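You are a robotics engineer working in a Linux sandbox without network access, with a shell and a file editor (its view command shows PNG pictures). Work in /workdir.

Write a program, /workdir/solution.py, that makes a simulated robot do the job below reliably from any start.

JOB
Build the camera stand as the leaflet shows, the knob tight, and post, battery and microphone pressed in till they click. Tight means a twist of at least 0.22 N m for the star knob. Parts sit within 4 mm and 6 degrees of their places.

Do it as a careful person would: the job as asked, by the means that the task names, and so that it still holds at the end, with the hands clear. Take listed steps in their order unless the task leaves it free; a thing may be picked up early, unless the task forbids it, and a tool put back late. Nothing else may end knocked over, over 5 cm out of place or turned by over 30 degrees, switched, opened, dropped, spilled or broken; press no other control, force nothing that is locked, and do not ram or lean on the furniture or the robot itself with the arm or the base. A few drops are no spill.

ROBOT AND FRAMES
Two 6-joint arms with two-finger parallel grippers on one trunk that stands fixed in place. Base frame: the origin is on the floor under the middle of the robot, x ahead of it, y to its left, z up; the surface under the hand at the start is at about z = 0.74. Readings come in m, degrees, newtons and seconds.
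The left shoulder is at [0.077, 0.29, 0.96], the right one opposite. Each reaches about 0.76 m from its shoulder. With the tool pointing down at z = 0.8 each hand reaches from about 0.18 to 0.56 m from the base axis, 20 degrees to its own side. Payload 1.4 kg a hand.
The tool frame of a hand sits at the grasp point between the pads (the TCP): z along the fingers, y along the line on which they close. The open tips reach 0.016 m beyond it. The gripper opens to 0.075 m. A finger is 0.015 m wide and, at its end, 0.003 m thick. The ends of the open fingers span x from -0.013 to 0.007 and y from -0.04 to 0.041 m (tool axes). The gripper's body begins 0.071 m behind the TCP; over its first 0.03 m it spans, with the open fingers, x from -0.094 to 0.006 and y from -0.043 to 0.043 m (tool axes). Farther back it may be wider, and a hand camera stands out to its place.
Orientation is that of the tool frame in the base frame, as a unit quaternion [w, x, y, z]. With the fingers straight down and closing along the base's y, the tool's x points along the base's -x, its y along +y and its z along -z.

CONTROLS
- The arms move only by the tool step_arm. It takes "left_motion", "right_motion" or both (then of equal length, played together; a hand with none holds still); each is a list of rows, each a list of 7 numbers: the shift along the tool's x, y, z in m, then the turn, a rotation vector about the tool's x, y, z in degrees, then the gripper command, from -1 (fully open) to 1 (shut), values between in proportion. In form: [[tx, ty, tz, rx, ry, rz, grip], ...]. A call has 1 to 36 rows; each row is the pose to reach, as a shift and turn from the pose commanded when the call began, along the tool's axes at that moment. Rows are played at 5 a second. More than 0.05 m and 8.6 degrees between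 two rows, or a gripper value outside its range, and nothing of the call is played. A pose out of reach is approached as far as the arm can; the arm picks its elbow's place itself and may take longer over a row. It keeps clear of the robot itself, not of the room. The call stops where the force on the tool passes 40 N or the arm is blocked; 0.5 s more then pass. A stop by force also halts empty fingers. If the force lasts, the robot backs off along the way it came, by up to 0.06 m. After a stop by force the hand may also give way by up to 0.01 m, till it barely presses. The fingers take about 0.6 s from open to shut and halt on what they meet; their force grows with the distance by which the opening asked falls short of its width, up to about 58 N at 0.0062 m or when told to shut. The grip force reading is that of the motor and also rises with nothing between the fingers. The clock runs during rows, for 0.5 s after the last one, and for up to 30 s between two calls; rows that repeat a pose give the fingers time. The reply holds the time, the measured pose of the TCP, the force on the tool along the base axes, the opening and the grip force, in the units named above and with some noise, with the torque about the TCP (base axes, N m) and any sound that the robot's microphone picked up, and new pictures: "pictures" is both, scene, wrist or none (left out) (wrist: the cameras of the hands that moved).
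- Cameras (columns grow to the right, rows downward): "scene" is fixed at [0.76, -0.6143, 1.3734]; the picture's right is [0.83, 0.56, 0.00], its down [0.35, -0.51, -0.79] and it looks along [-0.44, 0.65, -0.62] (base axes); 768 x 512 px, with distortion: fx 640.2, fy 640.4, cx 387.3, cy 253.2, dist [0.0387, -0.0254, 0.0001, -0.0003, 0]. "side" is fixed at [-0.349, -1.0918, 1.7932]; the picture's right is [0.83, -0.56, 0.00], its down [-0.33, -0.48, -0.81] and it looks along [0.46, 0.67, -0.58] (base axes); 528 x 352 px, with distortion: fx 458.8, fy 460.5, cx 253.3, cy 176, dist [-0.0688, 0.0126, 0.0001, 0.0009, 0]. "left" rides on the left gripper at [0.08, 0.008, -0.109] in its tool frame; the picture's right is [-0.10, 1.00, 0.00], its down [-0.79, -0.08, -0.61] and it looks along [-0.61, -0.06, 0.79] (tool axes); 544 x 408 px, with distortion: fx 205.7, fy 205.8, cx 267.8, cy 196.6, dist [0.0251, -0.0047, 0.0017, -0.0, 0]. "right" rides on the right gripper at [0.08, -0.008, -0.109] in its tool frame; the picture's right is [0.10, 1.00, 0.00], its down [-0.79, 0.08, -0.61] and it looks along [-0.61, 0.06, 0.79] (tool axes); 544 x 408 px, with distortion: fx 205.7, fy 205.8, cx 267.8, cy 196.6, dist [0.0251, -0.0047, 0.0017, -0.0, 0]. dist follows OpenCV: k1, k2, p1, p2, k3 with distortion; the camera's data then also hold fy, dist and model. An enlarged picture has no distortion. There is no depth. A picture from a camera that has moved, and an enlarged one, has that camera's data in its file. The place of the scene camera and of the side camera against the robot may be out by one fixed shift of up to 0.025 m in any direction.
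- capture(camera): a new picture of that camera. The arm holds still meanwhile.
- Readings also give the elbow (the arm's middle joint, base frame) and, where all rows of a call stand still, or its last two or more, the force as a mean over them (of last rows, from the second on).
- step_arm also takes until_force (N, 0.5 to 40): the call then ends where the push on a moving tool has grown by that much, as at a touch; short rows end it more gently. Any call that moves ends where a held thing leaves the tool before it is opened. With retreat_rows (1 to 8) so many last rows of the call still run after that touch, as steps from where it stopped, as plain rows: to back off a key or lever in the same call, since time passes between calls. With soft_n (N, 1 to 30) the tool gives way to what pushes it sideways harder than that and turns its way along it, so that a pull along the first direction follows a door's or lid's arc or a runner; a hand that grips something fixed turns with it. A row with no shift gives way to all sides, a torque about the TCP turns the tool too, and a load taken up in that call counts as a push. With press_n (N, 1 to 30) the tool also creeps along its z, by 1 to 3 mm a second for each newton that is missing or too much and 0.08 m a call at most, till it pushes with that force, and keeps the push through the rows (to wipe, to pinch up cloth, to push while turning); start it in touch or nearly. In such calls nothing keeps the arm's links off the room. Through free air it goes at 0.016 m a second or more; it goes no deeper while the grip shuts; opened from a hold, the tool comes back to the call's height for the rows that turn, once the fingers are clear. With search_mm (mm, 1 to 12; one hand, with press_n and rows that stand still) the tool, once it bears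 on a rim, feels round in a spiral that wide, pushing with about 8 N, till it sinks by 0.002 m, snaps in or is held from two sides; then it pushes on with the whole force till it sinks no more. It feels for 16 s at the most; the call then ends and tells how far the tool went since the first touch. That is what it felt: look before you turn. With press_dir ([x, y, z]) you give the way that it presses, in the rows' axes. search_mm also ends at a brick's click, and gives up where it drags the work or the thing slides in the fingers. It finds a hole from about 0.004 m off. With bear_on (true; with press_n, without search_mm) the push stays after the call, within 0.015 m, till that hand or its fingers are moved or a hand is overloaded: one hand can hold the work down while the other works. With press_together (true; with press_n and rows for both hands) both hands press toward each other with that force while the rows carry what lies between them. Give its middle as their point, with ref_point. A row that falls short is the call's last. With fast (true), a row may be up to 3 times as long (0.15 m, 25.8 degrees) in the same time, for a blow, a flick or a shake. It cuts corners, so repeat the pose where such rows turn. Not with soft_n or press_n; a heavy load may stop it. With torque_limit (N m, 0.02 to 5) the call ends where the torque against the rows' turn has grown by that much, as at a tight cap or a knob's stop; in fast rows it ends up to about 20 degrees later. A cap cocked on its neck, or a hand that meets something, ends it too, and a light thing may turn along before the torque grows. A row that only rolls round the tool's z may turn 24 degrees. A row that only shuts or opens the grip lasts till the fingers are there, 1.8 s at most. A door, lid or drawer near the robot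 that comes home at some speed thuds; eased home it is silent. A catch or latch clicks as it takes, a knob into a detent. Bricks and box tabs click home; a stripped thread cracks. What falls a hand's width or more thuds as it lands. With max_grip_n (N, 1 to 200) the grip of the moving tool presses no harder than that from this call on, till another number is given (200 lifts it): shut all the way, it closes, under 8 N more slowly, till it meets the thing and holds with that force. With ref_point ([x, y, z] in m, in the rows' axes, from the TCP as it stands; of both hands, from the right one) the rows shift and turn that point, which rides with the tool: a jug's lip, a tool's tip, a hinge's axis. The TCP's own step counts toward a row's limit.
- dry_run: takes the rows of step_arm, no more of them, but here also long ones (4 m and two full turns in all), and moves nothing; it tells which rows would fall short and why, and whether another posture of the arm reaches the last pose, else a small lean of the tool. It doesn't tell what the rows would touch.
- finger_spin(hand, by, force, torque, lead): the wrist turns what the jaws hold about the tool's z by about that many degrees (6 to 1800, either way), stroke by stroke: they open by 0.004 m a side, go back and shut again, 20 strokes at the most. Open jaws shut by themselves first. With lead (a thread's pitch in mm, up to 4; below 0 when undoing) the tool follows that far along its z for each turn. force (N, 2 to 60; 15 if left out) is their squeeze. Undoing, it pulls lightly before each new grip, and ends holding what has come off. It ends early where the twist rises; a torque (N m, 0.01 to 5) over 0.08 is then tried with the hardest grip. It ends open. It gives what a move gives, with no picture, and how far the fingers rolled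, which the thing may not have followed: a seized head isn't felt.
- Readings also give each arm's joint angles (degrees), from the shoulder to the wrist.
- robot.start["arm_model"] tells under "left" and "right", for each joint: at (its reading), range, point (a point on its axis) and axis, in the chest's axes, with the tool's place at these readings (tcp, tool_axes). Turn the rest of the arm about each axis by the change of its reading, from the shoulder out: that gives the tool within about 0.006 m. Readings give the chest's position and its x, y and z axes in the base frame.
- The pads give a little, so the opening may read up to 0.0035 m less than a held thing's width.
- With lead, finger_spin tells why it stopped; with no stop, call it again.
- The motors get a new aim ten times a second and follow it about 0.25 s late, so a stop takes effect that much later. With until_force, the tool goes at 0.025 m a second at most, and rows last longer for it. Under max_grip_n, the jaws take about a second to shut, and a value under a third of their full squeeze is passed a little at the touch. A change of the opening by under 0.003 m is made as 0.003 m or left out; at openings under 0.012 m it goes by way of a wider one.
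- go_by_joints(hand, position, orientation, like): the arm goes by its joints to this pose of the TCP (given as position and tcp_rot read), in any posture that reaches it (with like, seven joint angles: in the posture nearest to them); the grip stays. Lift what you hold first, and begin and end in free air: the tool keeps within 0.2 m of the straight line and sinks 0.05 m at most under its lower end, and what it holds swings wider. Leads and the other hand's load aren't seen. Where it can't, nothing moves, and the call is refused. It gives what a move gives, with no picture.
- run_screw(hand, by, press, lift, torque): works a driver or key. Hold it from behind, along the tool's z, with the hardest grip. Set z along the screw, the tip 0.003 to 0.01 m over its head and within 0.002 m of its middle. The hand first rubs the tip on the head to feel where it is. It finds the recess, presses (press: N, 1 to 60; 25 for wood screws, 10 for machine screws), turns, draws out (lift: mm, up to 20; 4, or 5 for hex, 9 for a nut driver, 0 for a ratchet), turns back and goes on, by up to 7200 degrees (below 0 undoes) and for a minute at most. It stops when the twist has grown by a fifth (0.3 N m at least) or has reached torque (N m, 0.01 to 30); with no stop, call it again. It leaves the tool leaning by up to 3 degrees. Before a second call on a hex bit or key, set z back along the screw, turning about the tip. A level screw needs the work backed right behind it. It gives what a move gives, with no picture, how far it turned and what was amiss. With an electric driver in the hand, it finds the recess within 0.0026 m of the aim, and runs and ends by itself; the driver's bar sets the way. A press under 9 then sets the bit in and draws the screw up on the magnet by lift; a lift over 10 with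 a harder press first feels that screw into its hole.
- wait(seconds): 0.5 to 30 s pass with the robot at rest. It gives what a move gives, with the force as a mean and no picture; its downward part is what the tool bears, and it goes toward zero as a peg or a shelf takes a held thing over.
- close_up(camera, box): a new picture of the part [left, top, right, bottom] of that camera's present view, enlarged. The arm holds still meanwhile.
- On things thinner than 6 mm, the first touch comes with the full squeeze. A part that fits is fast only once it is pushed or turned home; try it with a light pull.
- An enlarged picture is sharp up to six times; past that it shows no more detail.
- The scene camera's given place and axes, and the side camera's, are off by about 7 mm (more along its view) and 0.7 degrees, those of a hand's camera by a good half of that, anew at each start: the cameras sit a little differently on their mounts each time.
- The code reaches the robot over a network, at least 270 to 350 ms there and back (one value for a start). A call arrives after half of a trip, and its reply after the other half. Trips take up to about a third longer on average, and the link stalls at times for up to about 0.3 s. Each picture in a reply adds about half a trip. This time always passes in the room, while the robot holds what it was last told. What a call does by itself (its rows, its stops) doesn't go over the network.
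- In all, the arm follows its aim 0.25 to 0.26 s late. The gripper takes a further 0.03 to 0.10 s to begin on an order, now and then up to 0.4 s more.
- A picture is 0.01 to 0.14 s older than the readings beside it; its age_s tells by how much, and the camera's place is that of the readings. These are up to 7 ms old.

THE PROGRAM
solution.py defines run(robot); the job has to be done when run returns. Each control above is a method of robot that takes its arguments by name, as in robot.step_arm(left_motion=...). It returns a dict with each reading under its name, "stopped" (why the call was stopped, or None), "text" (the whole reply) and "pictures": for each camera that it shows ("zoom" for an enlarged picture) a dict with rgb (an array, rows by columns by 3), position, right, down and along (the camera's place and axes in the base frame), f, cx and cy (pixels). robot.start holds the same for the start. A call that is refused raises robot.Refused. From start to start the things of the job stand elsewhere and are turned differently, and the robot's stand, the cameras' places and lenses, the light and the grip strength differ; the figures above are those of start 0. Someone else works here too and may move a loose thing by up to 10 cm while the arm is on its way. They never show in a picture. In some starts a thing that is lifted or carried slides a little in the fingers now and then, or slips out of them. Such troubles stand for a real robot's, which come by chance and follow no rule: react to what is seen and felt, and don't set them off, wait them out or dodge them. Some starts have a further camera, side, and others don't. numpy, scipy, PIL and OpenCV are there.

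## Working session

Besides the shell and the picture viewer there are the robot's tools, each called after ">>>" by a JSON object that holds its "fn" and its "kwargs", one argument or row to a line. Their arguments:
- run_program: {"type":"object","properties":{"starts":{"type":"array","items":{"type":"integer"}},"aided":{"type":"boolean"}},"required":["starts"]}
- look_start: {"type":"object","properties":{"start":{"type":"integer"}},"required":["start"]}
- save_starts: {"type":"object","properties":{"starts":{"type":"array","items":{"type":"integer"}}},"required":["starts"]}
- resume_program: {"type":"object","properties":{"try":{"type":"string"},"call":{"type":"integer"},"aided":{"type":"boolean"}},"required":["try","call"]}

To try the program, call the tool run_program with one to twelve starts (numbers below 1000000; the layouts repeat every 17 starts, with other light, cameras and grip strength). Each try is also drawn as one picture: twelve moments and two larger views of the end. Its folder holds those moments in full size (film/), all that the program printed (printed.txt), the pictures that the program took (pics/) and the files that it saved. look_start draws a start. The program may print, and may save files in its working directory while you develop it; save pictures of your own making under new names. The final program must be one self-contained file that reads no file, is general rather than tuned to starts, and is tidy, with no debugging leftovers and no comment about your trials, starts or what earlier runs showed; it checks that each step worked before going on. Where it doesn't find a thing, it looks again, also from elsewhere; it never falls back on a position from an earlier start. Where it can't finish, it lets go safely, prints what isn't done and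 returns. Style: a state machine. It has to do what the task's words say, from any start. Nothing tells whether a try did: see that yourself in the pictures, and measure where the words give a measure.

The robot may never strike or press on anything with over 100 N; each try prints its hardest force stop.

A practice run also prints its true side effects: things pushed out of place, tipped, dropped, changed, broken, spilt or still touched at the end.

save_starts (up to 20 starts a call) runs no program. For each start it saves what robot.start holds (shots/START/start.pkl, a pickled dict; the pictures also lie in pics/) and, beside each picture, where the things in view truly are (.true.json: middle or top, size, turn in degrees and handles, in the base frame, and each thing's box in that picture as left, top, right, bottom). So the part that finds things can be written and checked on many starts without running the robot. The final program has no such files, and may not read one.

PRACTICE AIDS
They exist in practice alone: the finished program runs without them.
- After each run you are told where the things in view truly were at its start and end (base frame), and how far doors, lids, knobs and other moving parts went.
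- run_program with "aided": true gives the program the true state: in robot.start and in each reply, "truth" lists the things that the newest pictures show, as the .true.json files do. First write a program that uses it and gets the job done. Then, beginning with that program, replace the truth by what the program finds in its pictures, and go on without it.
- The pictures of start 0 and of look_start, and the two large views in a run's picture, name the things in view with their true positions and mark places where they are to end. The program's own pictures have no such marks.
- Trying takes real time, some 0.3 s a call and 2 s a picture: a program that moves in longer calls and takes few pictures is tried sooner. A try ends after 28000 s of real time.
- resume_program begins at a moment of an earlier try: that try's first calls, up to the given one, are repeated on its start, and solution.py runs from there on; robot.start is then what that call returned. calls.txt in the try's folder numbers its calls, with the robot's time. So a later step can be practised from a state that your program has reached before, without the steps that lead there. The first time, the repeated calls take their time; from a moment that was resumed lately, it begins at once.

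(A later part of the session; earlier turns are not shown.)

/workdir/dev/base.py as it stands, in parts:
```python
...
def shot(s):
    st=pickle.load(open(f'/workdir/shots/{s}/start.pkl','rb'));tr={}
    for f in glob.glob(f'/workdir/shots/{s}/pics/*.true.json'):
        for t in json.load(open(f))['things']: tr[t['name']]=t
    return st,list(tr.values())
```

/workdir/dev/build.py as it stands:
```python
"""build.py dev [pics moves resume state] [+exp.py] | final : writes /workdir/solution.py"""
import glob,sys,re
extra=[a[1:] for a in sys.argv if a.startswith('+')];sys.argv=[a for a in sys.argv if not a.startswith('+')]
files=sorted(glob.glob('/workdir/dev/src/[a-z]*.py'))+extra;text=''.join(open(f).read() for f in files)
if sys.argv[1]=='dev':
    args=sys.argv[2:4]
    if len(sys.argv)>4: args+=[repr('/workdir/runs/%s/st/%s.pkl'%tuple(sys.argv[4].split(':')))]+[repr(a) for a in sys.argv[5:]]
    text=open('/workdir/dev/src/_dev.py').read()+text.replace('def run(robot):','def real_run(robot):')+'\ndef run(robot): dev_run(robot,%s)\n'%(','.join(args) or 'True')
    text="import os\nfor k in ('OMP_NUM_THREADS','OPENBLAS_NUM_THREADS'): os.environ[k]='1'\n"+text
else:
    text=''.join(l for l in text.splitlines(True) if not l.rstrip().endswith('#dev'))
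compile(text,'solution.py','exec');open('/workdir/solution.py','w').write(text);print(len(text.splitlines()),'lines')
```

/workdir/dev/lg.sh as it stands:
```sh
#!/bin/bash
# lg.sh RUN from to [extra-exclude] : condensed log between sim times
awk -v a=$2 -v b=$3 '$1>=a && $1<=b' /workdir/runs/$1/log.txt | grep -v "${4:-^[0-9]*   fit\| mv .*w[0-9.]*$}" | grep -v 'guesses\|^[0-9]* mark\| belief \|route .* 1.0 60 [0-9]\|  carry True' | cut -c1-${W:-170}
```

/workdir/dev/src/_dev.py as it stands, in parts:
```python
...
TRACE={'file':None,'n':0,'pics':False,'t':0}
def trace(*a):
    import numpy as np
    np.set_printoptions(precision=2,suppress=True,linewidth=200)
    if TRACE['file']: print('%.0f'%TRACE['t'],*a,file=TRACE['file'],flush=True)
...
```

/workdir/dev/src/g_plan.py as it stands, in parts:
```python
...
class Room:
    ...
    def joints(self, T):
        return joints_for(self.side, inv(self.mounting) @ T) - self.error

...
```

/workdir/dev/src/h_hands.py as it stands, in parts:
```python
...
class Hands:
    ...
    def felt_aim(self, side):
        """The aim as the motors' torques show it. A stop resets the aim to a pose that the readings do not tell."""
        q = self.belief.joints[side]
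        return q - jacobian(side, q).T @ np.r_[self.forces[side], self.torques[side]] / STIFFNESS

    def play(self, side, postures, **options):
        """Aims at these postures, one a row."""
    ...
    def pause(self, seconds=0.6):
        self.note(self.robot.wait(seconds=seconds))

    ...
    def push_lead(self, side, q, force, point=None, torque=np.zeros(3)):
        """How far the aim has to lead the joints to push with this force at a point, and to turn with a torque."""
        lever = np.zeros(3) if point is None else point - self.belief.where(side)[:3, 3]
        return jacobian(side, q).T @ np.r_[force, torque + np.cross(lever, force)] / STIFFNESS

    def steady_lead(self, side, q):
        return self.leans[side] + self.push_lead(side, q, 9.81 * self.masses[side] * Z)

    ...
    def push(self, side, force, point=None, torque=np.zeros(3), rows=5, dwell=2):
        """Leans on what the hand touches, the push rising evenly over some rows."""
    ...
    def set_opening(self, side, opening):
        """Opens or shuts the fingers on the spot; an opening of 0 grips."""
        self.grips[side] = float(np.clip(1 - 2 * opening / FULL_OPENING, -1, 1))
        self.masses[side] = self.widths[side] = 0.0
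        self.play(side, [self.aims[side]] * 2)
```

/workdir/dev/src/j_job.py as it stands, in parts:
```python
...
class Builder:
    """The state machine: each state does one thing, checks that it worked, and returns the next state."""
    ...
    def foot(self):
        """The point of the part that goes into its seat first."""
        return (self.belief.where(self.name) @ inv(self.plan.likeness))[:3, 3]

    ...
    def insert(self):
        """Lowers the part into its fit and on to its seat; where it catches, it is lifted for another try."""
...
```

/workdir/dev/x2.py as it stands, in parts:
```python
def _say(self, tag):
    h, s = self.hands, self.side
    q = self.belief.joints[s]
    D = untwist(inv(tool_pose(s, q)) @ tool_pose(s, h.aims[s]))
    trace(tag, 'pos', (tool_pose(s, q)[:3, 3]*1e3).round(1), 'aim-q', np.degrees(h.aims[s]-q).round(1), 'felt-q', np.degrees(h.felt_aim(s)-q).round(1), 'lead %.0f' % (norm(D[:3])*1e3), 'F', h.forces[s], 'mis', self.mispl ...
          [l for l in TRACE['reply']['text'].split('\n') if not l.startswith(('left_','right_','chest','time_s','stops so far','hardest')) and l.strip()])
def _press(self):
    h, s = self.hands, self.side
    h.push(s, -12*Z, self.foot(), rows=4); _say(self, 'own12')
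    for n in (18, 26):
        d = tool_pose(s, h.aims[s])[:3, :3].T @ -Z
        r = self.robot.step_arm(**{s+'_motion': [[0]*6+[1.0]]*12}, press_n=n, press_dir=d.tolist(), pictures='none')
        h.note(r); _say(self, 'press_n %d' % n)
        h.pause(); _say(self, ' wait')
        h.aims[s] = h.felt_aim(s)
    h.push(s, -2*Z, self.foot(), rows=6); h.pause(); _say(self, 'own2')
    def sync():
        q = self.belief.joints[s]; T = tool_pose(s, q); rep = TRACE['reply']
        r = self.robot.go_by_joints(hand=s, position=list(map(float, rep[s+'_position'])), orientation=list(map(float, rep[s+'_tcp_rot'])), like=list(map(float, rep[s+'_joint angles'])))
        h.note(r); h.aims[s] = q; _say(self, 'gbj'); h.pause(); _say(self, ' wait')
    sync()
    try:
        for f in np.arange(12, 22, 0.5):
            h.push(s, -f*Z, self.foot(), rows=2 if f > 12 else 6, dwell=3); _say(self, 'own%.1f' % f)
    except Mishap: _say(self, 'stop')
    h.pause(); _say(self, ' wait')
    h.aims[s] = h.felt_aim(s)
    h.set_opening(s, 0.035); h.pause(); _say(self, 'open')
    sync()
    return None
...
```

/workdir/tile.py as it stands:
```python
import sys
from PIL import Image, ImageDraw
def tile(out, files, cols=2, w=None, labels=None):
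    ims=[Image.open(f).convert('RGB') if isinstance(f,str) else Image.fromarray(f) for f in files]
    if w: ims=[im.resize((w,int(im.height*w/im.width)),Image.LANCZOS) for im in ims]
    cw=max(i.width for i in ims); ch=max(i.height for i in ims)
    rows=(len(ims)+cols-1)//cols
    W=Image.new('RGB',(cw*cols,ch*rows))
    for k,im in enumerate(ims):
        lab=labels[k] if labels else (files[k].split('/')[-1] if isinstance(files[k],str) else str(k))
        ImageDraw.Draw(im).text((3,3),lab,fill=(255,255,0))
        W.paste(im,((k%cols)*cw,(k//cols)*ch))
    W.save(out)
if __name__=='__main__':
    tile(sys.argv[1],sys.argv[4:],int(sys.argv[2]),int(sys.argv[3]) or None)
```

```bash
cd /workdir; cut -c1-330 runs/015_start4/log.txt
```

```text
0 == _press post call 50
100 own12 pos [ 389.7 -232.8  873.3] aim-q [-0.   4.5  2.   7.1  3.7  0. ] felt-q [0.1 4.2 2.6 7.  3.9 0.2] lead 84 F [0.15 0.17 9.77] mis [ 0.03 -0.45  0.49] ["left joints allow a turn about the tool's z of: [80.0, -150.0]"]
104 press_n 18 pos [ 390.2 -233.7  872.2] aim-q [ 0.2  4.   1.9  8.4  4.9 -0.9] felt-q [ 0.1  5.4  2.8  4.   5.7 -1.1] lead 84 F [-1.8   3.62 13.58] mis [0.75 0.62 0.17] ["left joints allow a turn about the tool's z of: [80.0, -150.0]"]
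105  wait pos [ 390.2 -233.7  872.2] aim-q [ 0.2  4.   1.9  8.4  4.9 -0.9] felt-q [ 0.2  5.8  3.   4.7  6.2 -1.1] lead 84 F [-1.72  3.63 14.43] mis [0.75 0.62 0.17] []
108 press_n 26 pos [ 390.1 -238.   869.3] aim-q [ 0.5  4.6  3.   7.7  8.9 -2.3] felt-q [ 0.7  7.8  3.6  4.9  7.6 -1.3] lead 100 F [-4.82  9.6  19.21] mis [ 1.46  3.09 -0.92] ["left joints allow a turn about the tool's z of: [80.0, -150.0]", 'heard: snap']
110  wait pos [ 390.2 -237.9  869.3] aim-q [ 0.5  4.6  3.   7.7  8.9 -2.3] felt-q [ 0.7  8.4  3.7  3.3  9.4 -2.2] lead 100 F [-6.35 11.86 21.12] mis [ 1.47  3.09 -0.92] []
114 own2 pos [ 391.8 -237.7  875. ] aim-q [ 0.4  0.4 -0.   0.7  1.4 -0.6] felt-q [-0.1  0.4 -0.1 -1.2  0.5  0.1] lead 8 F [-3.05  3.24  0.96] mis [ 1.59  4.23 -1.19] []
115 gbj pos [ 392.1 -237.7  875.5] aim-q [ 0.   0.1 -0.1  0.1 -0.   0. ] felt-q [-0.2  0.7  0.4  1.7  0.2  0.2] lead 1 F [-1.1 -0.1  1.2] mis [ 1.48  4.28 -1.17] []
116  wait pos [ 392.1 -237.6  875.3] aim-q [ 0.   0.1 -0.1  0.1 -0.   0. ] felt-q [ 0.1  0.2  0.1  0.6 -0.6  0.3] lead 0 F [-0.87  0.78  0.24] mis [ 1.5   4.27 -1.16] []
119 own12.0 pos [ 391.9 -236.2  871.5] aim-q [-0.   4.2  2.9  6.5  4.5  0. ] felt-q [-0.   4.6  2.4  5.6  5.   0.2] lead 88 F [-2.97  3.76 10.7 ] mis [ 1.63  3.55 -0.95] ["left joints allow a turn about the tool's z of: [80.0, -150.0]"]
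121 own12.5 pos [ 391.6 -235.5  871.3] aim-q [0.  4.7 2.9 7.1 5.2 0. ] felt-q [0.2 5.  2.9 8.1 4.2 0.6] lead 95 F [-1.92  2.44 11.03] mis [ 1.54  3.37 -1.12] ["left joints allow a turn about the tool's z of: [80.0, -150.0]"]
123 own13.0 pos [ 390.8 -235.   870.8] aim-q [-0.   5.   2.7  7.7  5.5  0.1] felt-q [-0.   5.1  2.9  7.9  4.7  0.2] lead 98 F [-2.05  2.05 11.4 ] mis [ 1.29  3.24 -1.35] ["left joints allow a turn about the tool's z of: [80.0, -150.0]"]
125 own13.5 pos [ 391.3 -234.5  870.6] aim-q [ 0.1  5.3  2.7  8.6  5.6 -0.4] felt-q [ 0.3  5.8  3.6 10.4  3.7  0.3] lead 103 F [ 0.32 -0.14 13.05] mis [ 1.1   3.29 -1.28] ["left joints allow a turn about the tool's z of: [80.0, -150.0]"]
127     mv l 5 [ 386.9 -240.9  876.1] lead [ 0.02  5.57  3.24  9.27  6.39 -0.74] felt [ 0.2  0.1  0.5  2.4 -4.   1.4] F [ 0.8 -1.5 12.6] w15.8 stopped in row 5 (left hand): the arm was blocked; the commanded pose is now the measured one
127 stop pos [ 391.1 -236.3  875.3] aim-q [ 0.2  5.7  3.8 11.7  2.4  0.7] felt-q [ 0.2  5.7  3.8 11.7  2.4  0.7] lead 120 F [ 0.78 -1.48 12.61] mis [ 0.88  4.08 -1.5 ] ["left joints allow a turn about the tool's z of: [80.0, -150.0]", 'stopped in row 5 (left hand): the arm was blocked; the commanded pose is now the measured one'
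129  wait pos [ 390.9 -236.5  875.1] aim-q [ 0.2  5.7  3.7 11.7  2.3  0.8] felt-q [ 0.1  0.4  0.1  0.5 -0.5 -0. ] lead 120 F [-1.42  1.31  0.56] mis [ 0.79  4.02 -1.48] []
132 open pos [ 391.  -234.6  872.6] aim-q [-0.   0.1 -0.  -0.7 -0.3 -0. ] felt-q [-0.1 -0.1 -0.2 -1.4  0.7 -0.3] lead 2 F [-0.93  1.04 -0.02] mis [ 1.07  3.3  -1.17] []
133 gbj pos [ 390.9 -234.7  873. ] aim-q [-0.   0.1 -0.   0.  -0.  -0.1] felt-q [ 0.2  0.1 -0.  -0.5  0.1  0. ] lead 0 F [0.  0.9 0.3] mis [ 1.1   3.31 -1.11] []
134  wait pos [ 390.9 -234.7  872.9] aim-q [-0.   0.  -0.   0.  -0.  -0.1] felt-q [ 0.1 -0.1 -0.1 -0.3 -0.3  0.1] lead 0 F [ 0.06  0.41 -0.19] mis [ 1.1   3.31 -1.11] []
134 cpu 1 real 61 rss 93
```

```bash
cd /workdir/dev; grep -h 'blocked' ../runs/*/log.txt | grep ' mv ' | sed 's/\[.*stopped/stopped/' | cut -c1-70 | head -20; python3 - <<'E'
t=open('/workdir/dev/x2.py').read()
t=t[:t.index('def _press')]+'''def _press(self):
    h, s = self.hands, self.side
    h.push(s, -7*Z, self.foot(), rows=4); _say(self, 'own7')
    for f in (16, 20, 24, 28, 32):
        q = self.belief.joints[s]
        base = q + h.steady_lead(s, q); full = h.push_lead(s, q, -Z, self.foot())
        fs = list(np.linspace(7, f, 7)[1:]) + [f]*4 + list(np.linspace(f, 7, 7)[1:]) + [7]
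        try:
            h.play(s, [base + k*full for k in fs]); _say(self, 'peak%d' % f); trace([l for l in TRACE['reply']['text'].split('\\n') if 'hardest' in l or 'peak' in l])
        except Mishap: _say(self, 'stop%d' % f); break
    h.pause(); h.aims[s] = h.felt_aim(s); h.push(s, -0*Z, self.foot(), rows=4); h.set_opening(s, 0.035); _say(self, 'open')
    return None
Builder.press = _press
'''
open('/workdir/dev/x2.py','w').write(t)
E
python3 build.py dev False False 014_start4:50 +x2.py
```

```text
628     mv r 13 stopped in row 13 (right hand): the arm was blocked (h
656     mv l 6 stopped in row 5 (left hand): the arm was blocked (hand
714     mv l 6 stopped in row 5 (left hand): the arm was blocked (hand
756     mv l 6 stopped in row 5 (left hand): the arm was blocked (hand
802     mv l 6 stopped in row 4 (left hand): the arm was blocked (hand
850     mv l 6 stopped in row 5 (left hand): the arm was blocked (hand
974     mv l 6 stopped in row 5 (left hand): the arm was blocked (hand
1026     mv l 6 stopped in row 5 (left hand): the arm was blocked (han
1066     mv l 6 stopped in row 6 (left hand): the arm was blocked (han
1106     mv l 6 stopped in row 6 (left hand): the arm was blocked; the
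1094     mv r 6 stopped in row 6 (right hand): the arm was blocked (ha
1189     mv r 6 stopped in row 6 (right hand): the arm was blocked (ha
1295     mv r 6 stopped in row 6 (right hand): the arm was blocked (ha
1337     mv r 6 stopped in row 6 (right hand): the arm was blocked (ha
1407     mv r 6 stopped in row 6 (right hand): the arm was blocked (ha
105     mv l 6 stopped in row 6 (left hand): the arm was blocked; the 
156     mv l 6 stopped in row 6 (left hand): the arm was blocked; the 
162     mv l 13 stopped in row 13 (left hand): the arm was blocked; th
171     mv l 7 stopped in row 7 (left hand): the arm was blocked; the 
219     mv l 6 stopped in row 6 (left hand): the arm was blocked; the 
2675 lines
```

>>> {"fn": "resume_program", "kwargs": {
  "try": "014_start4",
  "call": 50
}}

```text
start 4: the program ran to its end; ended at 121 s after 8 calls; force stops 0; side effects: rig post is still touched; picture: runs/016_start4/film.png
truly, at the start (base frame, m): stand plate middle [0.402, -0.168, 0.76], turned 77.0 degrees; ring lamp middle [0.592, -0.033, 0.75], turned -76.0 degrees; square spacer middle [0.465, 0.12, 0.754], turned -59.0 degrees; camera arm middle [0.373, 0.301, 0.75], turned 15.0 degrees; video camera middle [0.561, -0.214, 0.78], turned -92.0 degrees; square post middle [0.556, 0.211, 0.838], turned -90.0 degrees; star knob middle [0.56, 0.137, 0.753], turned 65.0 degrees; camera battery middle [0.31, 0.033, 0.75], turned -74.0 degrees; microphone middle [0.563, 0.279, 0.75], turned 130.0 degrees; post block middle [0.523, 0.211, 0.757], turned -90.0 degrees; swap box lid flap middle [0.44, -0.348, 0.741], turned to 0.0 degrees (shut 90.0, open 0.0); swap box left lid wing middle [0.324, -0.451, 0.741], turned to 0.0 degrees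 (shut 90.0, open 0.0)
truly, at the end (base frame, m): stand plate middle [0.402, -0.168, 0.76], turned 77.0 degrees; ring lamp middle [0.592, -0.033, 0.75], turned -76.0 degrees; square spacer middle [0.465, 0.12, 0.754], turned -59.0 degrees; camera arm middle [0.373, 0.301, 0.75], turned 15.0 degrees; video camera middle [0.561, -0.214, 0.78], turned -92.0 degrees; square post middle [0.385, -0.242, 0.842], turned 168.0 degrees; star knob middle [0.56, 0.137, 0.753], turned 65.0 degrees; camera battery middle [0.31, 0.033, 0.75], turned -74.0 degrees; microphone middle [0.563, 0.279, 0.75], turned 130.0 degrees; swap box lid flap middle [0.44, -0.348, 0.741], turned to 0.0 degrees (shut 90.0, open 0.0); swap box left lid wing middle [0.324, -0.451, 0.741], turned to 0.0 degrees (shut 90.0, open 0.0); swap box lid middle [0.44, -0.454, 0.741], turned to 0.0 degrees (shut 90.0, open 0.0); swap box right lid wing middle [0.556, -0.451, 0.741], turned to 0.0 degrees (shut 90.0, open 0.0); swap box back wall middle [0.44, -0.565, 0.741], turned to -0.0 degrees (shut 90.0, open 0.0); swap box right back ear middle [0.566, -0.566, 0.741], turned to 0.0 degrees (shut 90.0, open 0.0)
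truly, parts that move: swap box lid flap turns from 90 (shut) to 0 (open) degrees: 0 at the start, 0 to 0 on the way, 0 at the end; swap box left lid wing turns from 90 (shut) to 0 (open) degrees: 0 at the start, 0 to 0 on the way, 0 at the end; swap box lid turns from 90 (shut) to 0 (open) degrees: 0 at the start, 0 to 0 on the way, 0 at the end; swap box right lid wing turns from 90 (shut) to 0 (open) degrees: 0 at the start, 0 to 0 on the way, 0 at the end; swap box back wall turns from 90 (shut) to 0 (open) degrees: -0 at the start, -0 to -0 on the way, -0 at the end; swap box right back ear turns from 90 (shut) to 0 (open) degrees: 0 at the start, 0 to 0 on the way, 0 at the end
```

```bash
cd /workdir; cut -c1-330 runs/016_start4/log.txt | sed 's/"left joints[^"]*"//'
```

```text
0 == _press post call 50
100 own7 pos [ 390.  -234.   875.6] aim-q [-0.   2.   1.6  3.   1.8 -0.2] felt-q [0.3 2.3 1.6 5.2 0.9 0.3] lead 43 F [ 1.64 -1.29  5.11] mis [ 0.26 -0.25  0.49] []
105 peak16 pos [ 390.2 -233.8  875.2] aim-q [ 0.1  2.5  0.9  4.   2.2 -0.2] felt-q [ 0.1  2.3  1.2  2.4  2.5 -0.4] lead 45 F [-0.7  1.4  5.5] mis [ 0.14 -0.16  0.6 ] []
105 []
109     mv l 17 [ 388.  -238.5  874.8] lead [ 0.06  1.9   1.91  3.33  2.03 -0.28] felt [-1.  -0.5 -1.7 -5.3  3.1 -1.3] F [-5.5  3.9  3.7] w15.8 heard: snap
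109 peak20 pos [ 391.3 -234.1  874. ] aim-q [ 0.1  1.9  1.9  3.3  2.  -0.3] felt-q [-1.   1.4  0.2 -1.9  5.2 -1.6] lead 45 F [-5.5  3.9  3.7] mis [ 0.24 -0.28  0.85] [, 'heard: snap']
109 []
113 peak24 pos [ 390.  -235.1  874. ] aim-q [-0.1  2.   2.   2.9  2.2 -0.1] felt-q [0.2 2.6 1.1 1.1 2.3 0.3] lead 46 F [-2.1  3.9  6.3] mis [ 0.4  -0.39  0.84] []
113 []
116     mv l 17 [ 387.  -239.2  875.7] lead [ 0.07  2.46  0.92  4.12  2.71 -0.19] felt [ -0.9  -3.2  -1.9 -10.   -0.7  -1. ] F [-3.9  2.8 -0.8] w15.8 stopped in row 9 (left hand): the arm was blocked; the commanded pose is now the measured one
116 stop28 pos [ 389.4 -235.5  874.9] aim-q [-0.8 -0.7 -1.  -5.9  2.  -1.2] felt-q [-0.8 -0.7 -1.  -5.9  2.  -1.2] lead 40 F [-3.9  2.8 -0.8] mis [0.35 0.11 0.54] [, 'stopped in row 9 (left hand): the arm was blocked; the commanded pose is now the measured one']
121 open pos [ 380.2 -234.2  874.6] aim-q [ 0.3 -0.4 -0.3 -0.1 -0.2  0.4] felt-q [ 0.3 -0.3 -0.1  0.1 -1.1  0.1] lead 8 F [ 0.79 -0.29 -0.78] mis [ 2.43  0.16 -1.24] []
121 cpu 1 real 35 rss 92
```

```bash
cd /workdir; W=150 dev/lg.sh 014_start8 0 440 | grep -v '== \(align\|insert\)' | sed 's/sigma.*//' | head -120
```

```text
0 == survey None call 0
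0 fingers left 0.83
0 fingers right 0.84
28 fingers left 0.84
28 fingers right 0.87
153 == next_step None call 130
153 == look_ahead post call 130
153 plan lamp 1 False ('right', 9.61, np.float64(0.018000000000000002), [132.0, -29.0, 20.0], 'skew', 0, 'tilt', 15, [0.64, -0.19])
153 plan spacer 2 False None
153 == choose spacer call 130
153 plan spacer 2 True None
153 == next_step spacer call 130
153 == look_ahead post call 130
153 plan arm 3 False ('right', 1.96, np.float64(0.03), [7.0, 0.0, 24.0], 'skew', 0, 'tilt', 37, None)
153 plan knob 4 False ('left', 0.94, np.float64(0.0385), [-5.0, 0.0, 26.0], 'skew', 0, 'tilt', 30, None)
153 plan camera 5 False ('right', 1.21, np.float64(0.046), [1.0, -0.0, 63.0], 'skew', 0, 'tilt', 15, None)
153 plan battery 6 False ('right', 1.54, np.float64(0.042), [0.0, 5.0, 29.0], 'skew', 0, 'tilt', 22, None)
153 == choose post call 130
153 plan post 0 False ('left', 1.24, np.float64(0.016), [-0.0, -4.0, 126.0], 'skew', 0, 'tilt', 38, None)
172 == approach post call 131
185 pick miss [0.43 1.9  0.76] [0.04 0.18 0.34]
190 pick miss [ 1.97 -2.5  -1.58] [-0.12  0.34 -0.21]
195 pick miss [-0.76 -1.43 -0.71] [ 0.33 -0.24  0.01]
195 == grasp post call 147
197 grasped 0.0156 0.016
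199 == carry post call 149
199 plan post 0 False ('left', 0.88, np.float64(0.016), [-0.0, -4.0, 126.0], 'skew', 0, 'tilt', 36, None)
204   shifted block block
204 misplaced [ 2.93 -2.74 35.17] [-0.49 -0.31  0.02] 
211 misplaced [-1.13 -4.62 27.98] [-0.6   0.56  0.11] 
216 misplaced [-0.62  0.04 32.86] [0.02 0.06 0.05] 
220 sunk [-0.4   0.53 21.44] [-0.64  0.25 -1.34]
223 home [-0.36  1.25  2.07] [ 0.53 -1.03  2.1 ]
223 == press post call 165
225 push 7 [-0.84 -0.24  1.46] [-0.07  0.09 -0.07] [ 0.53 -0.44  3.77]
227 push 12 [-0.77 -1.72  0.51] [-0.43  0.15 -0.26] [-1.64  1.32  8.31]
229 push 16 [-1.42 -2.75  0.21] [-0.74  0.24 -0.26] [-1.1   0.67 12.89]
231     mv l 6 [494.6  18.1 876.4] lead [-0.02  6.11  3.79  8.15 -3.45  0.38] felt [ 0.  -0.2 -0.1 -1.1 -0.9 -0.1] F [-1.6  0.9 16.6] w15.6 heard: sna
231 push 20 [-3.29 -5.01 -1.71] [-1.17  0.46 -0.31] [-1.6   0.91 16.57]
233 == release post call 170
238 seated post [-0.17  0.17  0.51] [-0.17  0.02  0.15]
238 == next_step post call 175
238 == look_ahead lamp call 175
238 == choose lamp call 175
238 plan lamp 0 False ('right', 9.62, np.float64(0.018000000000000002), [132.0, -29.0, 20.0], 'skew', 0, 'tilt', 15, [0.64, -0.19])
244 == approach lamp call 176
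258 pick miss [ 0.52 -0.62 -0.17] [ 0.23  0.15 -0.17]
258 == grasp lamp call 185
260 grasped 0.0178 0.018000000000000002
262 == carry lamp call 187
262   shifted lamp lamp
262   shifted lamp lamp
262 plan lamp 0 False ('right', 0.39, np.float64(0.018000000000000002), [133.0, -27.0, 21.0], 'skew', 0, 'tilt', 15, None)
268   shifted lamp lamp
268 misplaced [ 7.32  9.97 79.99] [ 3.56 -4.93 -1.48] 
268 == carry lamp call 195
268 plan lamp 0 False ('right', 0.31, np.float64(0.018000000000000002), [133.0, -28.0, 20.0], 'skew', 0, 'tilt', 16, None)
278 misplaced [-3.31 -4.41 87.05] [-0.5  -0.17  0.31] 
286 misplaced [ 1.41 -3.03 81.26] [-0.65 -0.34  0.07] 
293 misplaced [-0.69  1.04 85.76] [ 0.19  0.04 -0.14] 
300 sunk [-2.81  2.02 74.56] [-0.01  0.59  4.12]
307 wiggled [-4.98  4.16 74.19] [0.03 0.39 2.62]
314 wiggled [-6.28  5.24 74.03] [-0.04  0.17  2.9 ]
314 misplaced [-6.27  5.23 74.03] [ 1.93  2.11 -0.02] 
320   shifted lamp lamp
320 misplaced [-4.73  4.84 97.5 ] [ 3.6   2.58 -0.08] 
331 misplaced [ 0.31 -2.36 82.98] [-0.38  0.72  0.03] 
338 sunk [-2.03  4.62 76.28] [0.71 0.47 3.88]
345 wiggled [-4.58  8.02 76.19] [-0.05  0.16  2.17]
352 wiggled [-3.15  7.59 67.35] [-1.02 -1.34 -0.82]
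352 misplaced [-2.96  8.52 67.18] [ 2.    1.22 -0.25] 
358 misplaced [-1.18 10.53 92.7 ] [ 1.92  1.05 -1.71] 
365 misplaced [ 1.16  0.58 85.75] [ 0.41 -0.15  0.03] 
372 sunk [-2.99  2.78 77.42] [0.31 0.19 3.82]
379 wiggled [-3.84  4.12 77.36] [-0.37 -0.68  2.62]
387 wiggled [-5.66  5.54 77.66] [-0.61 -0.92  2.07]
387   shifted lamp lamp
387 misplaced [-7.19  6.84 76.26] [ 3.8   1.78 -0.41] 
392 misplaced [ -5.2    4.74 100.8 ] [ 3.44  1.85 -0.28] 
392 == carry lamp call 268
392 plan lamp 0 False ('right', 0.33, np.float64(0.018000000000000002), [133.0, -27.0, 24.0], 'skew', 0, 'tilt', 10, None)
400 misplaced [-0.34 -2.55 87.37] [-0.41 -0.36  0.31] 
408 misplaced [-0.42  0.37 84.11] [ 0.28  0.08 -0.02] 
416 sunk [-2.91  3.92 75.81] [1.39 0.97 3.91]
423 wiggled [-5.18  5.8  75.86] [0.49 0.48 2.56]
430 wiggled [-5.95  6.22 75.59] [-1.9  -1.42  0.44]
430 misplaced [-6.38  7.28 76.86] [ 2.17  2.19 -0.14] 
436 !! MISHAP the lamp does not go in
436 == recover lamp call 292
439 == carry lamp call 294
439 plan lamp 0 False ('right', 0.34, np.float64(0.018000000000000002), [133.0, -27.0, 24.0], 'skew', 0, 'tilt', 9, None)
```

```bash
cd /workdir; grep belief runs/014_start8/log.txt | head -1; awk '$1<=153' runs/014_start8/log.txt | grep 'microphone\|spacer' | cut -c1-170 | head -40; cat dev/p1.py; python3 -c "
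import sys;sys.path.insert(0,'dev')
from base import *
st,tr=shot(8)
for t in tr:
    if 'swap' not in t['name']: print(t['name'],t['centre'],t['yaw'])"
```

```text
153 belief plate [492.0, -60.0, 760.0] -96 block [589.0, 143.0, 757.0] -77 post [622.0, 150.0, 838.0] -78 lamp [657.0, -120.0, 750.0] -97 spacer [662.0, 61.0, 754.0] 37 arm [354.0, 10.0, 750.0] -85 knob [343.0, 237.0, 753.0] -6 camera [422.0, -329.0, 780.0] 7 battery [353.0, -151.0, 750.0] 164 microphone MISSING
0 guesses scene spacer [(0.38, [663.0, 64.0]), (0.26, [645.0, 37.0]), (0.12, [765.0, -14.0]), (0.12, [345.0, 64.0])]
0   fit 1 scene spacer OK  s0.62 n200 seen1.00 sur0.1 tint0.98 c0.00 [-0.  -0.5  0. ] [-0.  -0.  -0.5] judge
0   fit 1 scene spacer OK  s0.62 n200 seen1.00 sur4.8 tint0.97 c0.00 [17.4 25.6  0.3] [ 0.  -0.1 -0.7] judge
0   fit 11 scene spacer OK  s0.87 n200 seen1.00 sur0.6 tint0.96 c0.00 [ 0.6  0.1 -0.1] [ 0.2  0.  -0.8] judge
0 guesses scene microphone [(0.33, [843.0, 62.0]), (0.24, [535.0, 109.0]), (0.21, [657.0, 133.0]), (0.19, [504.0, -165.0])]
0   fit 1 scene microphone BAD s0.32 n119 seen1.00 sur0.9 tint0.52 c1.00 [5.7 0.3 0.1] [ 0.  -0.1 -3.4] judge
0   fit 1 scene microphone BAD s0.36 n139 seen1.00 sur1.4 tint0.36 c1.00 [-5.2  1.2 -0. ] [-0.   0.  -6.3] judge
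0   fit 16 scene microphone BAD s0.22 n117 seen1.00 sur2.2 tint0.66 c0.00 [ -7.8 -11.7  -0.3] [-0.1  0.1 -2.1] judge
0   fit 17 scene microphone BAD s0.13 n132 seen1.00 sur0.5 tint0.69 c1.00 [2.5 0.3 0. ] [ 0.  -0.  -1.9] judge
0 guesses left microphone [(0.25, [567.0, 171.0]), (0.23, [518.0, 434.0]), (0.2, [601.0, 432.0]), (0.18, [494.0, 434.0])]
0   fit 4 left microphone BAD s0.54 n148 seen1.00 sur0.6 tint0.76 c0.00 [ 0.7 -0.2 -0.2] [-0.  -0.   3.5] judge
0   fit 4 left microphone BAD s0.29 n178 seen1.00 sur0.9 tint0.78 c0.00 [-4.  -0.5 -0.3] [-0.  -0.   4.4] judge
0   fit 4 left microphone BAD s0.29 n140 seen1.00 sur1.6 tint0.87 c0.00 [ 0.4 -1.5 -0.9] [-0.1 -0.1  8.7] judge
0   fit 4 left microphone BAD s0.28 n181 seen1.00 sur1.0 tint0.81 c0.00 [-4.7 -1.5 -0.6] [-0.1 -0.   4.5] judge
0   fit 18 left microphone BAD s0.64 n148 seen1.00 sur0.9 tint0.80 c0.00 [ 1.3  0.1 -0.2] [0.  0.2 3.7] judge
0   fit 19 left microphone BAD s0.19 n190 seen1.00 sur2.0 tint0.98 c0.00 [ 0.5 -9.6 -2.3] [-0.3 -0.1 -3.6] judge
0 guesses right microphone [(0.16, [564.0, 184.0]), (0.13, [658.0, 420.0]), (0.13, [572.0, 425.0]), (0.13, [416.0, -56.0])]
0   fit 3 right microphone BAD s0.78 n128 seen0.77 sur2.2 tint0.96 c0.00 [ 4.  -0.3  0.1] [  0.    0.2 -12.2] judge
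0   fit 3 right microphone BAD s0.26 n169 seen1.00 sur1.5 tint0.44 c0.00 [4.9 7.  2. ] [ 0.3 -0.3  0.2] judge
0   fit 3 right microphone BAD s0.28 n196 seen1.00 sur2.7 tint0.45 c0.00 [ 0.2 -4.9 -2.7] [ -0.4   0.4 -12.8] judge
0   fit 3 right microphone BAD s0.44 n102 seen0.53 sur1.7 tint1.00 c0.00 [ 9.5  2.1 -0.2] [ 0.  -0.1  7.9] judge
0   fit 20 right microphone BAD s0.72 n131 seen0.79 sur2.5 tint0.97 c0.00 [4.6 1.1 0.3] [  0.1  -0.5 -12.8] judge
0   fit 21 right microphone BAD s0.29 n159 seen1.00 sur2.0 tint0.99 c0.00 [-3.  -5.  -1.5] [-0.3 -0.1  8.2] judge
0 guesses side microphone [(0.18, [274.0, -92.0]), (0.17, [538.0, 109.0]), (0.17, [507.0, -165.0]), (0.15, [599.0, 289.0])]
0   fit 5 side microphone BAD s0.65 n126 seen1.00 sur0.8 tint1.00 c0.00 [ 0.1 -5.2 -0.2] [-0.  -0.1  0.7] judge
0   fit 5 side microphone BAD s0.51 n67 seen0.37 sur3.8 tint1.00 c0.00 [ 1.  23.5 -0.7] [-0.1 -0.1 14.8] judge
0   fit 5 side microphone BAD s0.56 n127 seen0.76 sur0.6 tint0.98 c0.00 [0.8 3.  0.6] [ 0.  -0.   1.3] judge
0   fit 22 side microphone BAD s0.28 n125 seen1.00 sur0.9 tint0.99 c0.00 [-0.5 -7.2  1.6] [-0.  -0.1 -1.4] judge
0   fit 23 side microphone BAD s0.50 n83 seen0.47 sur3.5 tint0.99 c0.00 [ 4.1 25.1 -2. ] [-0.1 -0.2  8.9] judge
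28 guesses scene microphone [(0.38, [843.0, 59.0]), (0.19, [496.0, -178.0]), (0.17, [537.0, 100.0]), (0.16, [566.0, 303.0])]
28   fit 24 scene microphone BAD s0.33 n118 seen1.00 sur0.7 tint0.53 c1.00 [ 3.8 -0.9  0.1] [ 0.1 -0.1 -2.6] judge
28   fit 28 scene microphone BAD s0.23 n117 seen1.00 sur2.4 tint0.67 c0.00 [ -8.7 -11.2  -0.4] [-0.1  0.1 -2.3] judge
28 guesses left microphone [(0.3, [567.0, 171.0]), (0.26, [532.0, 435.0]), (0.24, [758.0, 434.0]), (0.23, [844.0, 432.0])]
28   fit 26 left microphone BAD s0.59 n132 seen1.00 sur0.5 tint0.79 c0.00 [-0.2 -1.  -0.2] [-0.  -0.   2.5] judge
28   fit 26 left microphone BAD s0.39 n117 seen0.86 sur1.5 tint0.74 c0.00 [7.3 0.4 0.2] [ 0.  -0.   6.5] judge
28   fit 26 left microphone BAD s0.44 n172 seen1.00 sur0.6 tint0.78 c0.00 [ 0.4 -0.4 -0.1] [-0.   0.   3.8] judge
28   fit 26 left microphone BAD s0.52 n112 seen1.00 sur1.5 tint0.84 c0.00 [10.1 -0.7  1.1] [ 0.1 -0.1  1.1] judge
28   fit 29 left microphone BAD s0.66 n132 seen1.00 sur0.7 tint0.82 c0.00 [ 2.2 -1.3 -0.3] [-0.  -0.1  3.1] judge
28   fit 30 left microphone BAD s0.21 n109 seen0.79 sur1.3 tint0.78 c0.00 [ 4.  -0.7 -0.8] [-0.1 -0.   6.8] judge
28 guesses right microphone [(0.29, [535.0, 112.0]), (0.16, [408.0, -65.0]), (0.15, [782.0, -231.0]), (0.15, [278.0, 26.0])]
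from base import *
def world(s):
    st,tr=shot(s);b=Belief()
    for h in SIDE: b.add_arm(h,PERCHES[h][0])
    for s2 in range(s%17,51,17):
      tr=shot(s2)[1]
      for n in PARTS:
        W=true_pose(tr,n)
        if W is None or n in b: continue
        if n=='microphone':
            t=[t for t in tr if t['name']=='microphone'][0];R=PARTS[n].rests[0];ax=R[:3,2]
            W=pose(rz(MICS[s%17]*DEG-np.arctan2(ax[1],ax[0])),(0,0,TABLE))@R;W[:2,3]+=(np.array(t['centre'])-apply(W,(0,0,0.049)))[:2]
        b.put(n,None,W,spread(1,1,1,1,1,1))
    P=Planner(b);P.ground.note_parts([apply(b.where(n),PARTS[n].shape.corners) for n in PARTS]);P.ground.bare[:]=1;b.attach('post','block');return b,P
MICS=dict(zip([0,1,2,3,9,10,11,12,13,14,15,16],[-132,-163,-69,-89,-157,5,10,-53,-19,16,-100,-23]))
for l in open('/workdir/dev/mics.txt'):
    import re;MICS[int(l.split()[0])]=int(re.search(r', (-?\d+)\)',l).group(1)) if ')' in l else 0
def dbg(rm,tag,op,load=None):
    TRACE['why']=1;o=[]
    for T,a,t in rm.last_route[0]:
        rm.gaps(rm.joints(T),op,load);k=sorted(rm.why,key=rm.why.get)[:2];o.append(f'{(T[:3,3]*1e3).round()} '+' '.join(f'{x} {rm.why[x]*1e3:.0f}' for x in k))
    print('   ',tag,rm.side,rm.last_route[1],*o);TRACE['why']=0
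def both(rm,a,b,op,load=None):
    global tight
    r=rm.route(a,b,op,load)
    if r is None: tight+=1;r=rm.route(a,b,op,load,TIGHT,500)
    return r
tight=0
def carry(b,P,n,p):
    tl=lambda T:round(np.degrees(np.arccos(-T[2,2])))
    rm=P.room(p.side,(),True);A=p.pick(b.where(n));op=p.opening(b.where(n));W=p.spot if p.spot is not None else rm.seat(n)@p.likeness;B=W@p.grasp
    line=f' {p.side[0].upper()}{tl(A)}>{tl(B)}'+('s' if p.spot is not None else '')+('k' if p.skew else '')
    r1=both(rm,b.joints[p.side],rm.joints(rm.way_out(A,op)),op)
    if not r1: dbg(rm,'r1',op)
    up=P.lift_for(n);rm.things.pop(n);load=apply(inv(p.grasp),PARTS[n].skin)
    r2=both(rm,rm.joints(shift(z=up)@A),rm.joints(shift(z=LIFT if p.spot is not None else PARTS[n].clear+HOVER)@B),p.width,load)
    if not r2: dbg(rm,'r2',p.width,load)
    b.put(n,None,W,spread(1,1,1,1,1,1));rm=P.room(p.side,(),True);op=opening_for(p.width,B);r3=both(rm,rm.joints(rm.way_out(B,op)),b.joints[p.side],op)
    if not r3: dbg(rm,'r3',op)
    return line+('' if r1 and r2 and r3 and max(map(len,(r1,r2,r3)))<4 else '('+''.join('X' if r is None else str(len(r)) for r in (r1,r2,r3))+')')
if __name__=='__main__':
  G={}
  for s in map(int,sys.argv[1].split(',')):
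    b,P=world(s);P.grasps=G;line=f'{s}';t=time.time()
    if len(sys.argv)>2: TRACE['file']=sys.stdout
    for i,n in enumerate(STEPS):
        if i and P.plan(n,seated=STEPS[:i]) is None:
            p=P.plan(n,seated=STEPS[:i],early=True);line+=f' early {n[:4]}'+(carry(b,P,n,p) if p else ' NONE')
    line+=' %.0fs'%(time.time()-t);t=time.time()
    for n in STEPS:
        line+=f' |{n[:2]}'
        for _ in range(4):
            p=P.plan(n)
            if p is None: line+=' NONE';break
            line+=carry(b,P,n,p)
            if p.spot is None: break
        b.put(n,None,P.room('left').seat(n),spread(1,1,1,1,1,1))
    print(line,'tight',tight,'%.0fs'%(time.time()-t),flush=True)
stand plate [0.484, -0.058, 0.76] -96.0
ring lamp [0.649, -0.117, 0.75] -97.0
square spacer [0.653, 0.065, 0.754] 127.0
camera arm [0.345, 0.01, 0.75] -85.0
video camera [0.415, -0.328, 0.78] 7.0
square post [0.612, 0.152, 0.838] -77.0
star knob [0.334, 0.239, 0.753] -6.0
camera battery [0.345, -0.15, 0.75] -16.0
microphone [0.51, 0.178, 0.75] 59.0
post block [0.58, 0.145, 0.757] -77.0
```

View /workdir/shots/8/pics/000_scene.png

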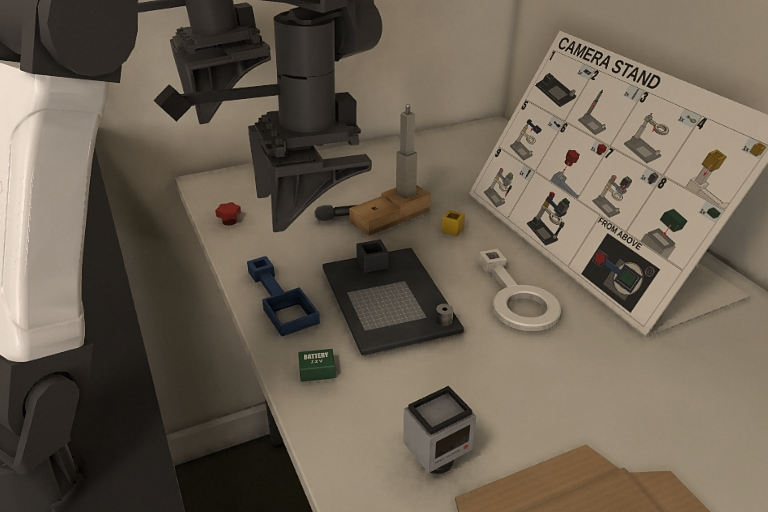

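```bash
cd /workdir; awk '$1<=153 && $1>28' runs/014_start8/log.txt | grep 'guesses' | cut -c1-150 | head -30; python3 tile.py view/v.png 3 400 runs/014_start8/ov/{018,020,026,029}.jpg shots/8/pics/000_left.png shots/8/pics/000_right.png; cd dev; python3 p1.py 8 v | grep 'spacer\|^8' | cut -c1-250
```

```text
54 guesses left microphone [(0.28, [528.0, 115.0]), (0.16, [531.0, 97.0]), (0.15, [576.0, 174.0]), (0.14, [779.0, -243.0])]
54 guesses left microphone [(0.28, [528.0, 115.0]), (0.16, [531.0, 97.0]), (0.15, [576.0, 174.0]), (0.14, [779.0, -243.0])]
60 guesses left microphone [(0.16, [488.0, 428.0]), (0.16, [530.0, 131.0]), (0.15, [455.0, 428.0]), (0.15, [277.0, -206.0])]
60 guesses left microphone [(0.16, [488.0, 428.0]), (0.16, [530.0, 131.0]), (0.15, [455.0, 428.0]), (0.15, [277.0, -206.0])]
67 guesses right microphone [(0.14, [402.0, -71.0]), (0.13, [154.0, 49.0]), (0.12, [280.0, 349.0]), (0.11, [156.0, -47.0])]
67 guesses right microphone [(0.14, [402.0, -71.0]), (0.13, [154.0, 49.0]), (0.12, [280.0, 349.0]), (0.11, [156.0, -47.0])]
74 guesses left microphone [(0.8, [570.0, 171.0]), (0.21, [553.0, 429.0]), (0.2, [473.0, 431.0]), (0.2, [719.0, 428.0])]
74 guesses left microphone [(0.8, [570.0, 171.0]), (0.21, [553.0, 429.0]), (0.2, [473.0, 431.0]), (0.2, [719.0, 428.0])]
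79 guesses right microphone [(0.19, [535.0, 103.0]), (0.17, [622.0, 121.0]), (0.16, [516.0, 153.0]), (0.15, [646.0, 130.0])]
79 guesses right microphone [(0.19, [535.0, 103.0]), (0.17, [622.0, 121.0]), (0.16, [516.0, 153.0]), (0.15, [646.0, 130.0])]
86 guesses left microphone [(0.2, [529.0, 115.0]), (0.13, [416.0, -50.0]), (0.12, [410.0, -110.0]), (0.11, [568.0, 180.0])]
86 guesses left microphone [(0.2, [529.0, 115.0]), (0.13, [416.0, -50.0]), (0.12, [410.0, -110.0]), (0.11, [568.0, 180.0])]
93 guesses left microphone [(0.17, [558.0, 174.0]), (0.16, [419.0, -38.0]), (0.15, [465.0, 188.0]), (0.13, [290.0, 428.0])]
93 guesses left microphone [(0.17, [558.0, 174.0]), (0.16, [419.0, -38.0]), (0.15, [465.0, 188.0]), (0.13, [290.0, 428.0])]
101 guesses right microphone [(0.13, [779.0, -234.0]), (0.13, [212.0, -81.0]), (0.13, [209.0, -60.0]), (0.11, [777.0, -140.0])]
101 guesses right microphone [(0.13, [779.0, -234.0]), (0.13, [212.0, -81.0]), (0.13, [209.0, -60.0]), (0.11, [777.0, -140.0])]
108 guesses left microphone [(0.61, [573.0, 171.0]), (0.19, [537.0, 98.0]), (0.17, [551.0, 179.0]), (0.16, [838.0, 420.0])]
108 guesses left microphone [(0.61, [573.0, 171.0]), (0.19, [537.0, 98.0]), (0.17, [551.0, 179.0]), (0.16, [838.0, 420.0])]
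114 guesses right microphone [(0.18, [773.0, -225.0]), (0.16, [507.0, -168.0]), (0.15, [549.0, -171.0]), (0.15, [765.0, -137.0])]
114 guesses right microphone [(0.18, [773.0, -225.0]), (0.16, [507.0, -168.0]), (0.15, [549.0, -171.0]), (0.15, [765.0, -137.0])]
123 guesses left microphone [(0.14, [522.0, 55.0]), (0.12, [471.0, 53.0]), (0.12, [848.0, -102.0]), (0.11, [733.0, 50.0])]
123 guesses left microphone [(0.14, [522.0, 55.0]), (0.12, [471.0, 53.0]), (0.12, [848.0, -102.0]), (0.11, [733.0, 50.0])]
130 guesses left microphone [(0.22, [601.0, 177.0]), (0.21, [568.0, 170.0]), (0.14, [519.0, 194.0]), (0.13, [561.0, 178.0])]
130 guesses left microphone [(0.22, [601.0, 177.0]), (0.21, [568.0, 170.0]), (0.14, [519.0, 194.0]), (0.13, [561.0, 178.0])]
139 guesses right microphone [(0.18, [274.0, -401.0]), (0.17, [535.0, 103.0]), (0.14, [406.0, -45.0]), (0.13, [527.0, 132.0])]
139 guesses right microphone [(0.18, [274.0, -401.0]), (0.17, [535.0, 103.0]), (0.14, [406.0, -45.0]), (0.13, [527.0, 132.0])]
146 guesses left microphone [(0.47, [574.0, 170.0]), (0.23, [756.0, 437.0]), (0.21, [559.0, 172.0]), (0.2, [537.0, 112.0])]
146 guesses left microphone [(0.47, [574.0, 170.0]), (0.23, [756.0, 437.0]), (0.21, [559.0, 172.0]), (0.2, [537.0, 112.0])]
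153 guesses right microphone [(0.17, [773.0, -237.0]), (0.14, [537.0, -174.0]), (0.13, [762.0, -146.0]), (0.13, [745.0, -140.0])]
153 guesses right microphone [(0.17, [773.0, -237.0]), (0.14, [537.0, -174.0]), (0.13, [762.0, -146.0]), (0.13, [745.0, -140.0])]
0 plan spacer 2 False ('left', 3.27, np.float64(0.028), [6.0, 0.0, 25.0], 'skew', 20, 'tilt', 38, None)
0 plan spacer 0 False ('left', 3.27, np.float64(0.028), [6.0, 0.0, 25.0], 'skew', 20, 'tilt', 38, None)
0   carry True k=6 [340.  67. 778.] table 14 lamp 32 [491.   9. 965.] post 10 spacer 41
8 6s |po L30>30 |la R30>30s R38>38 |sp L38>38k |ar R38>38 |kn L30>30 |ca R15>15 |ba R22>22 |mi L3>3s R41>45(342) tight 1 12s
```

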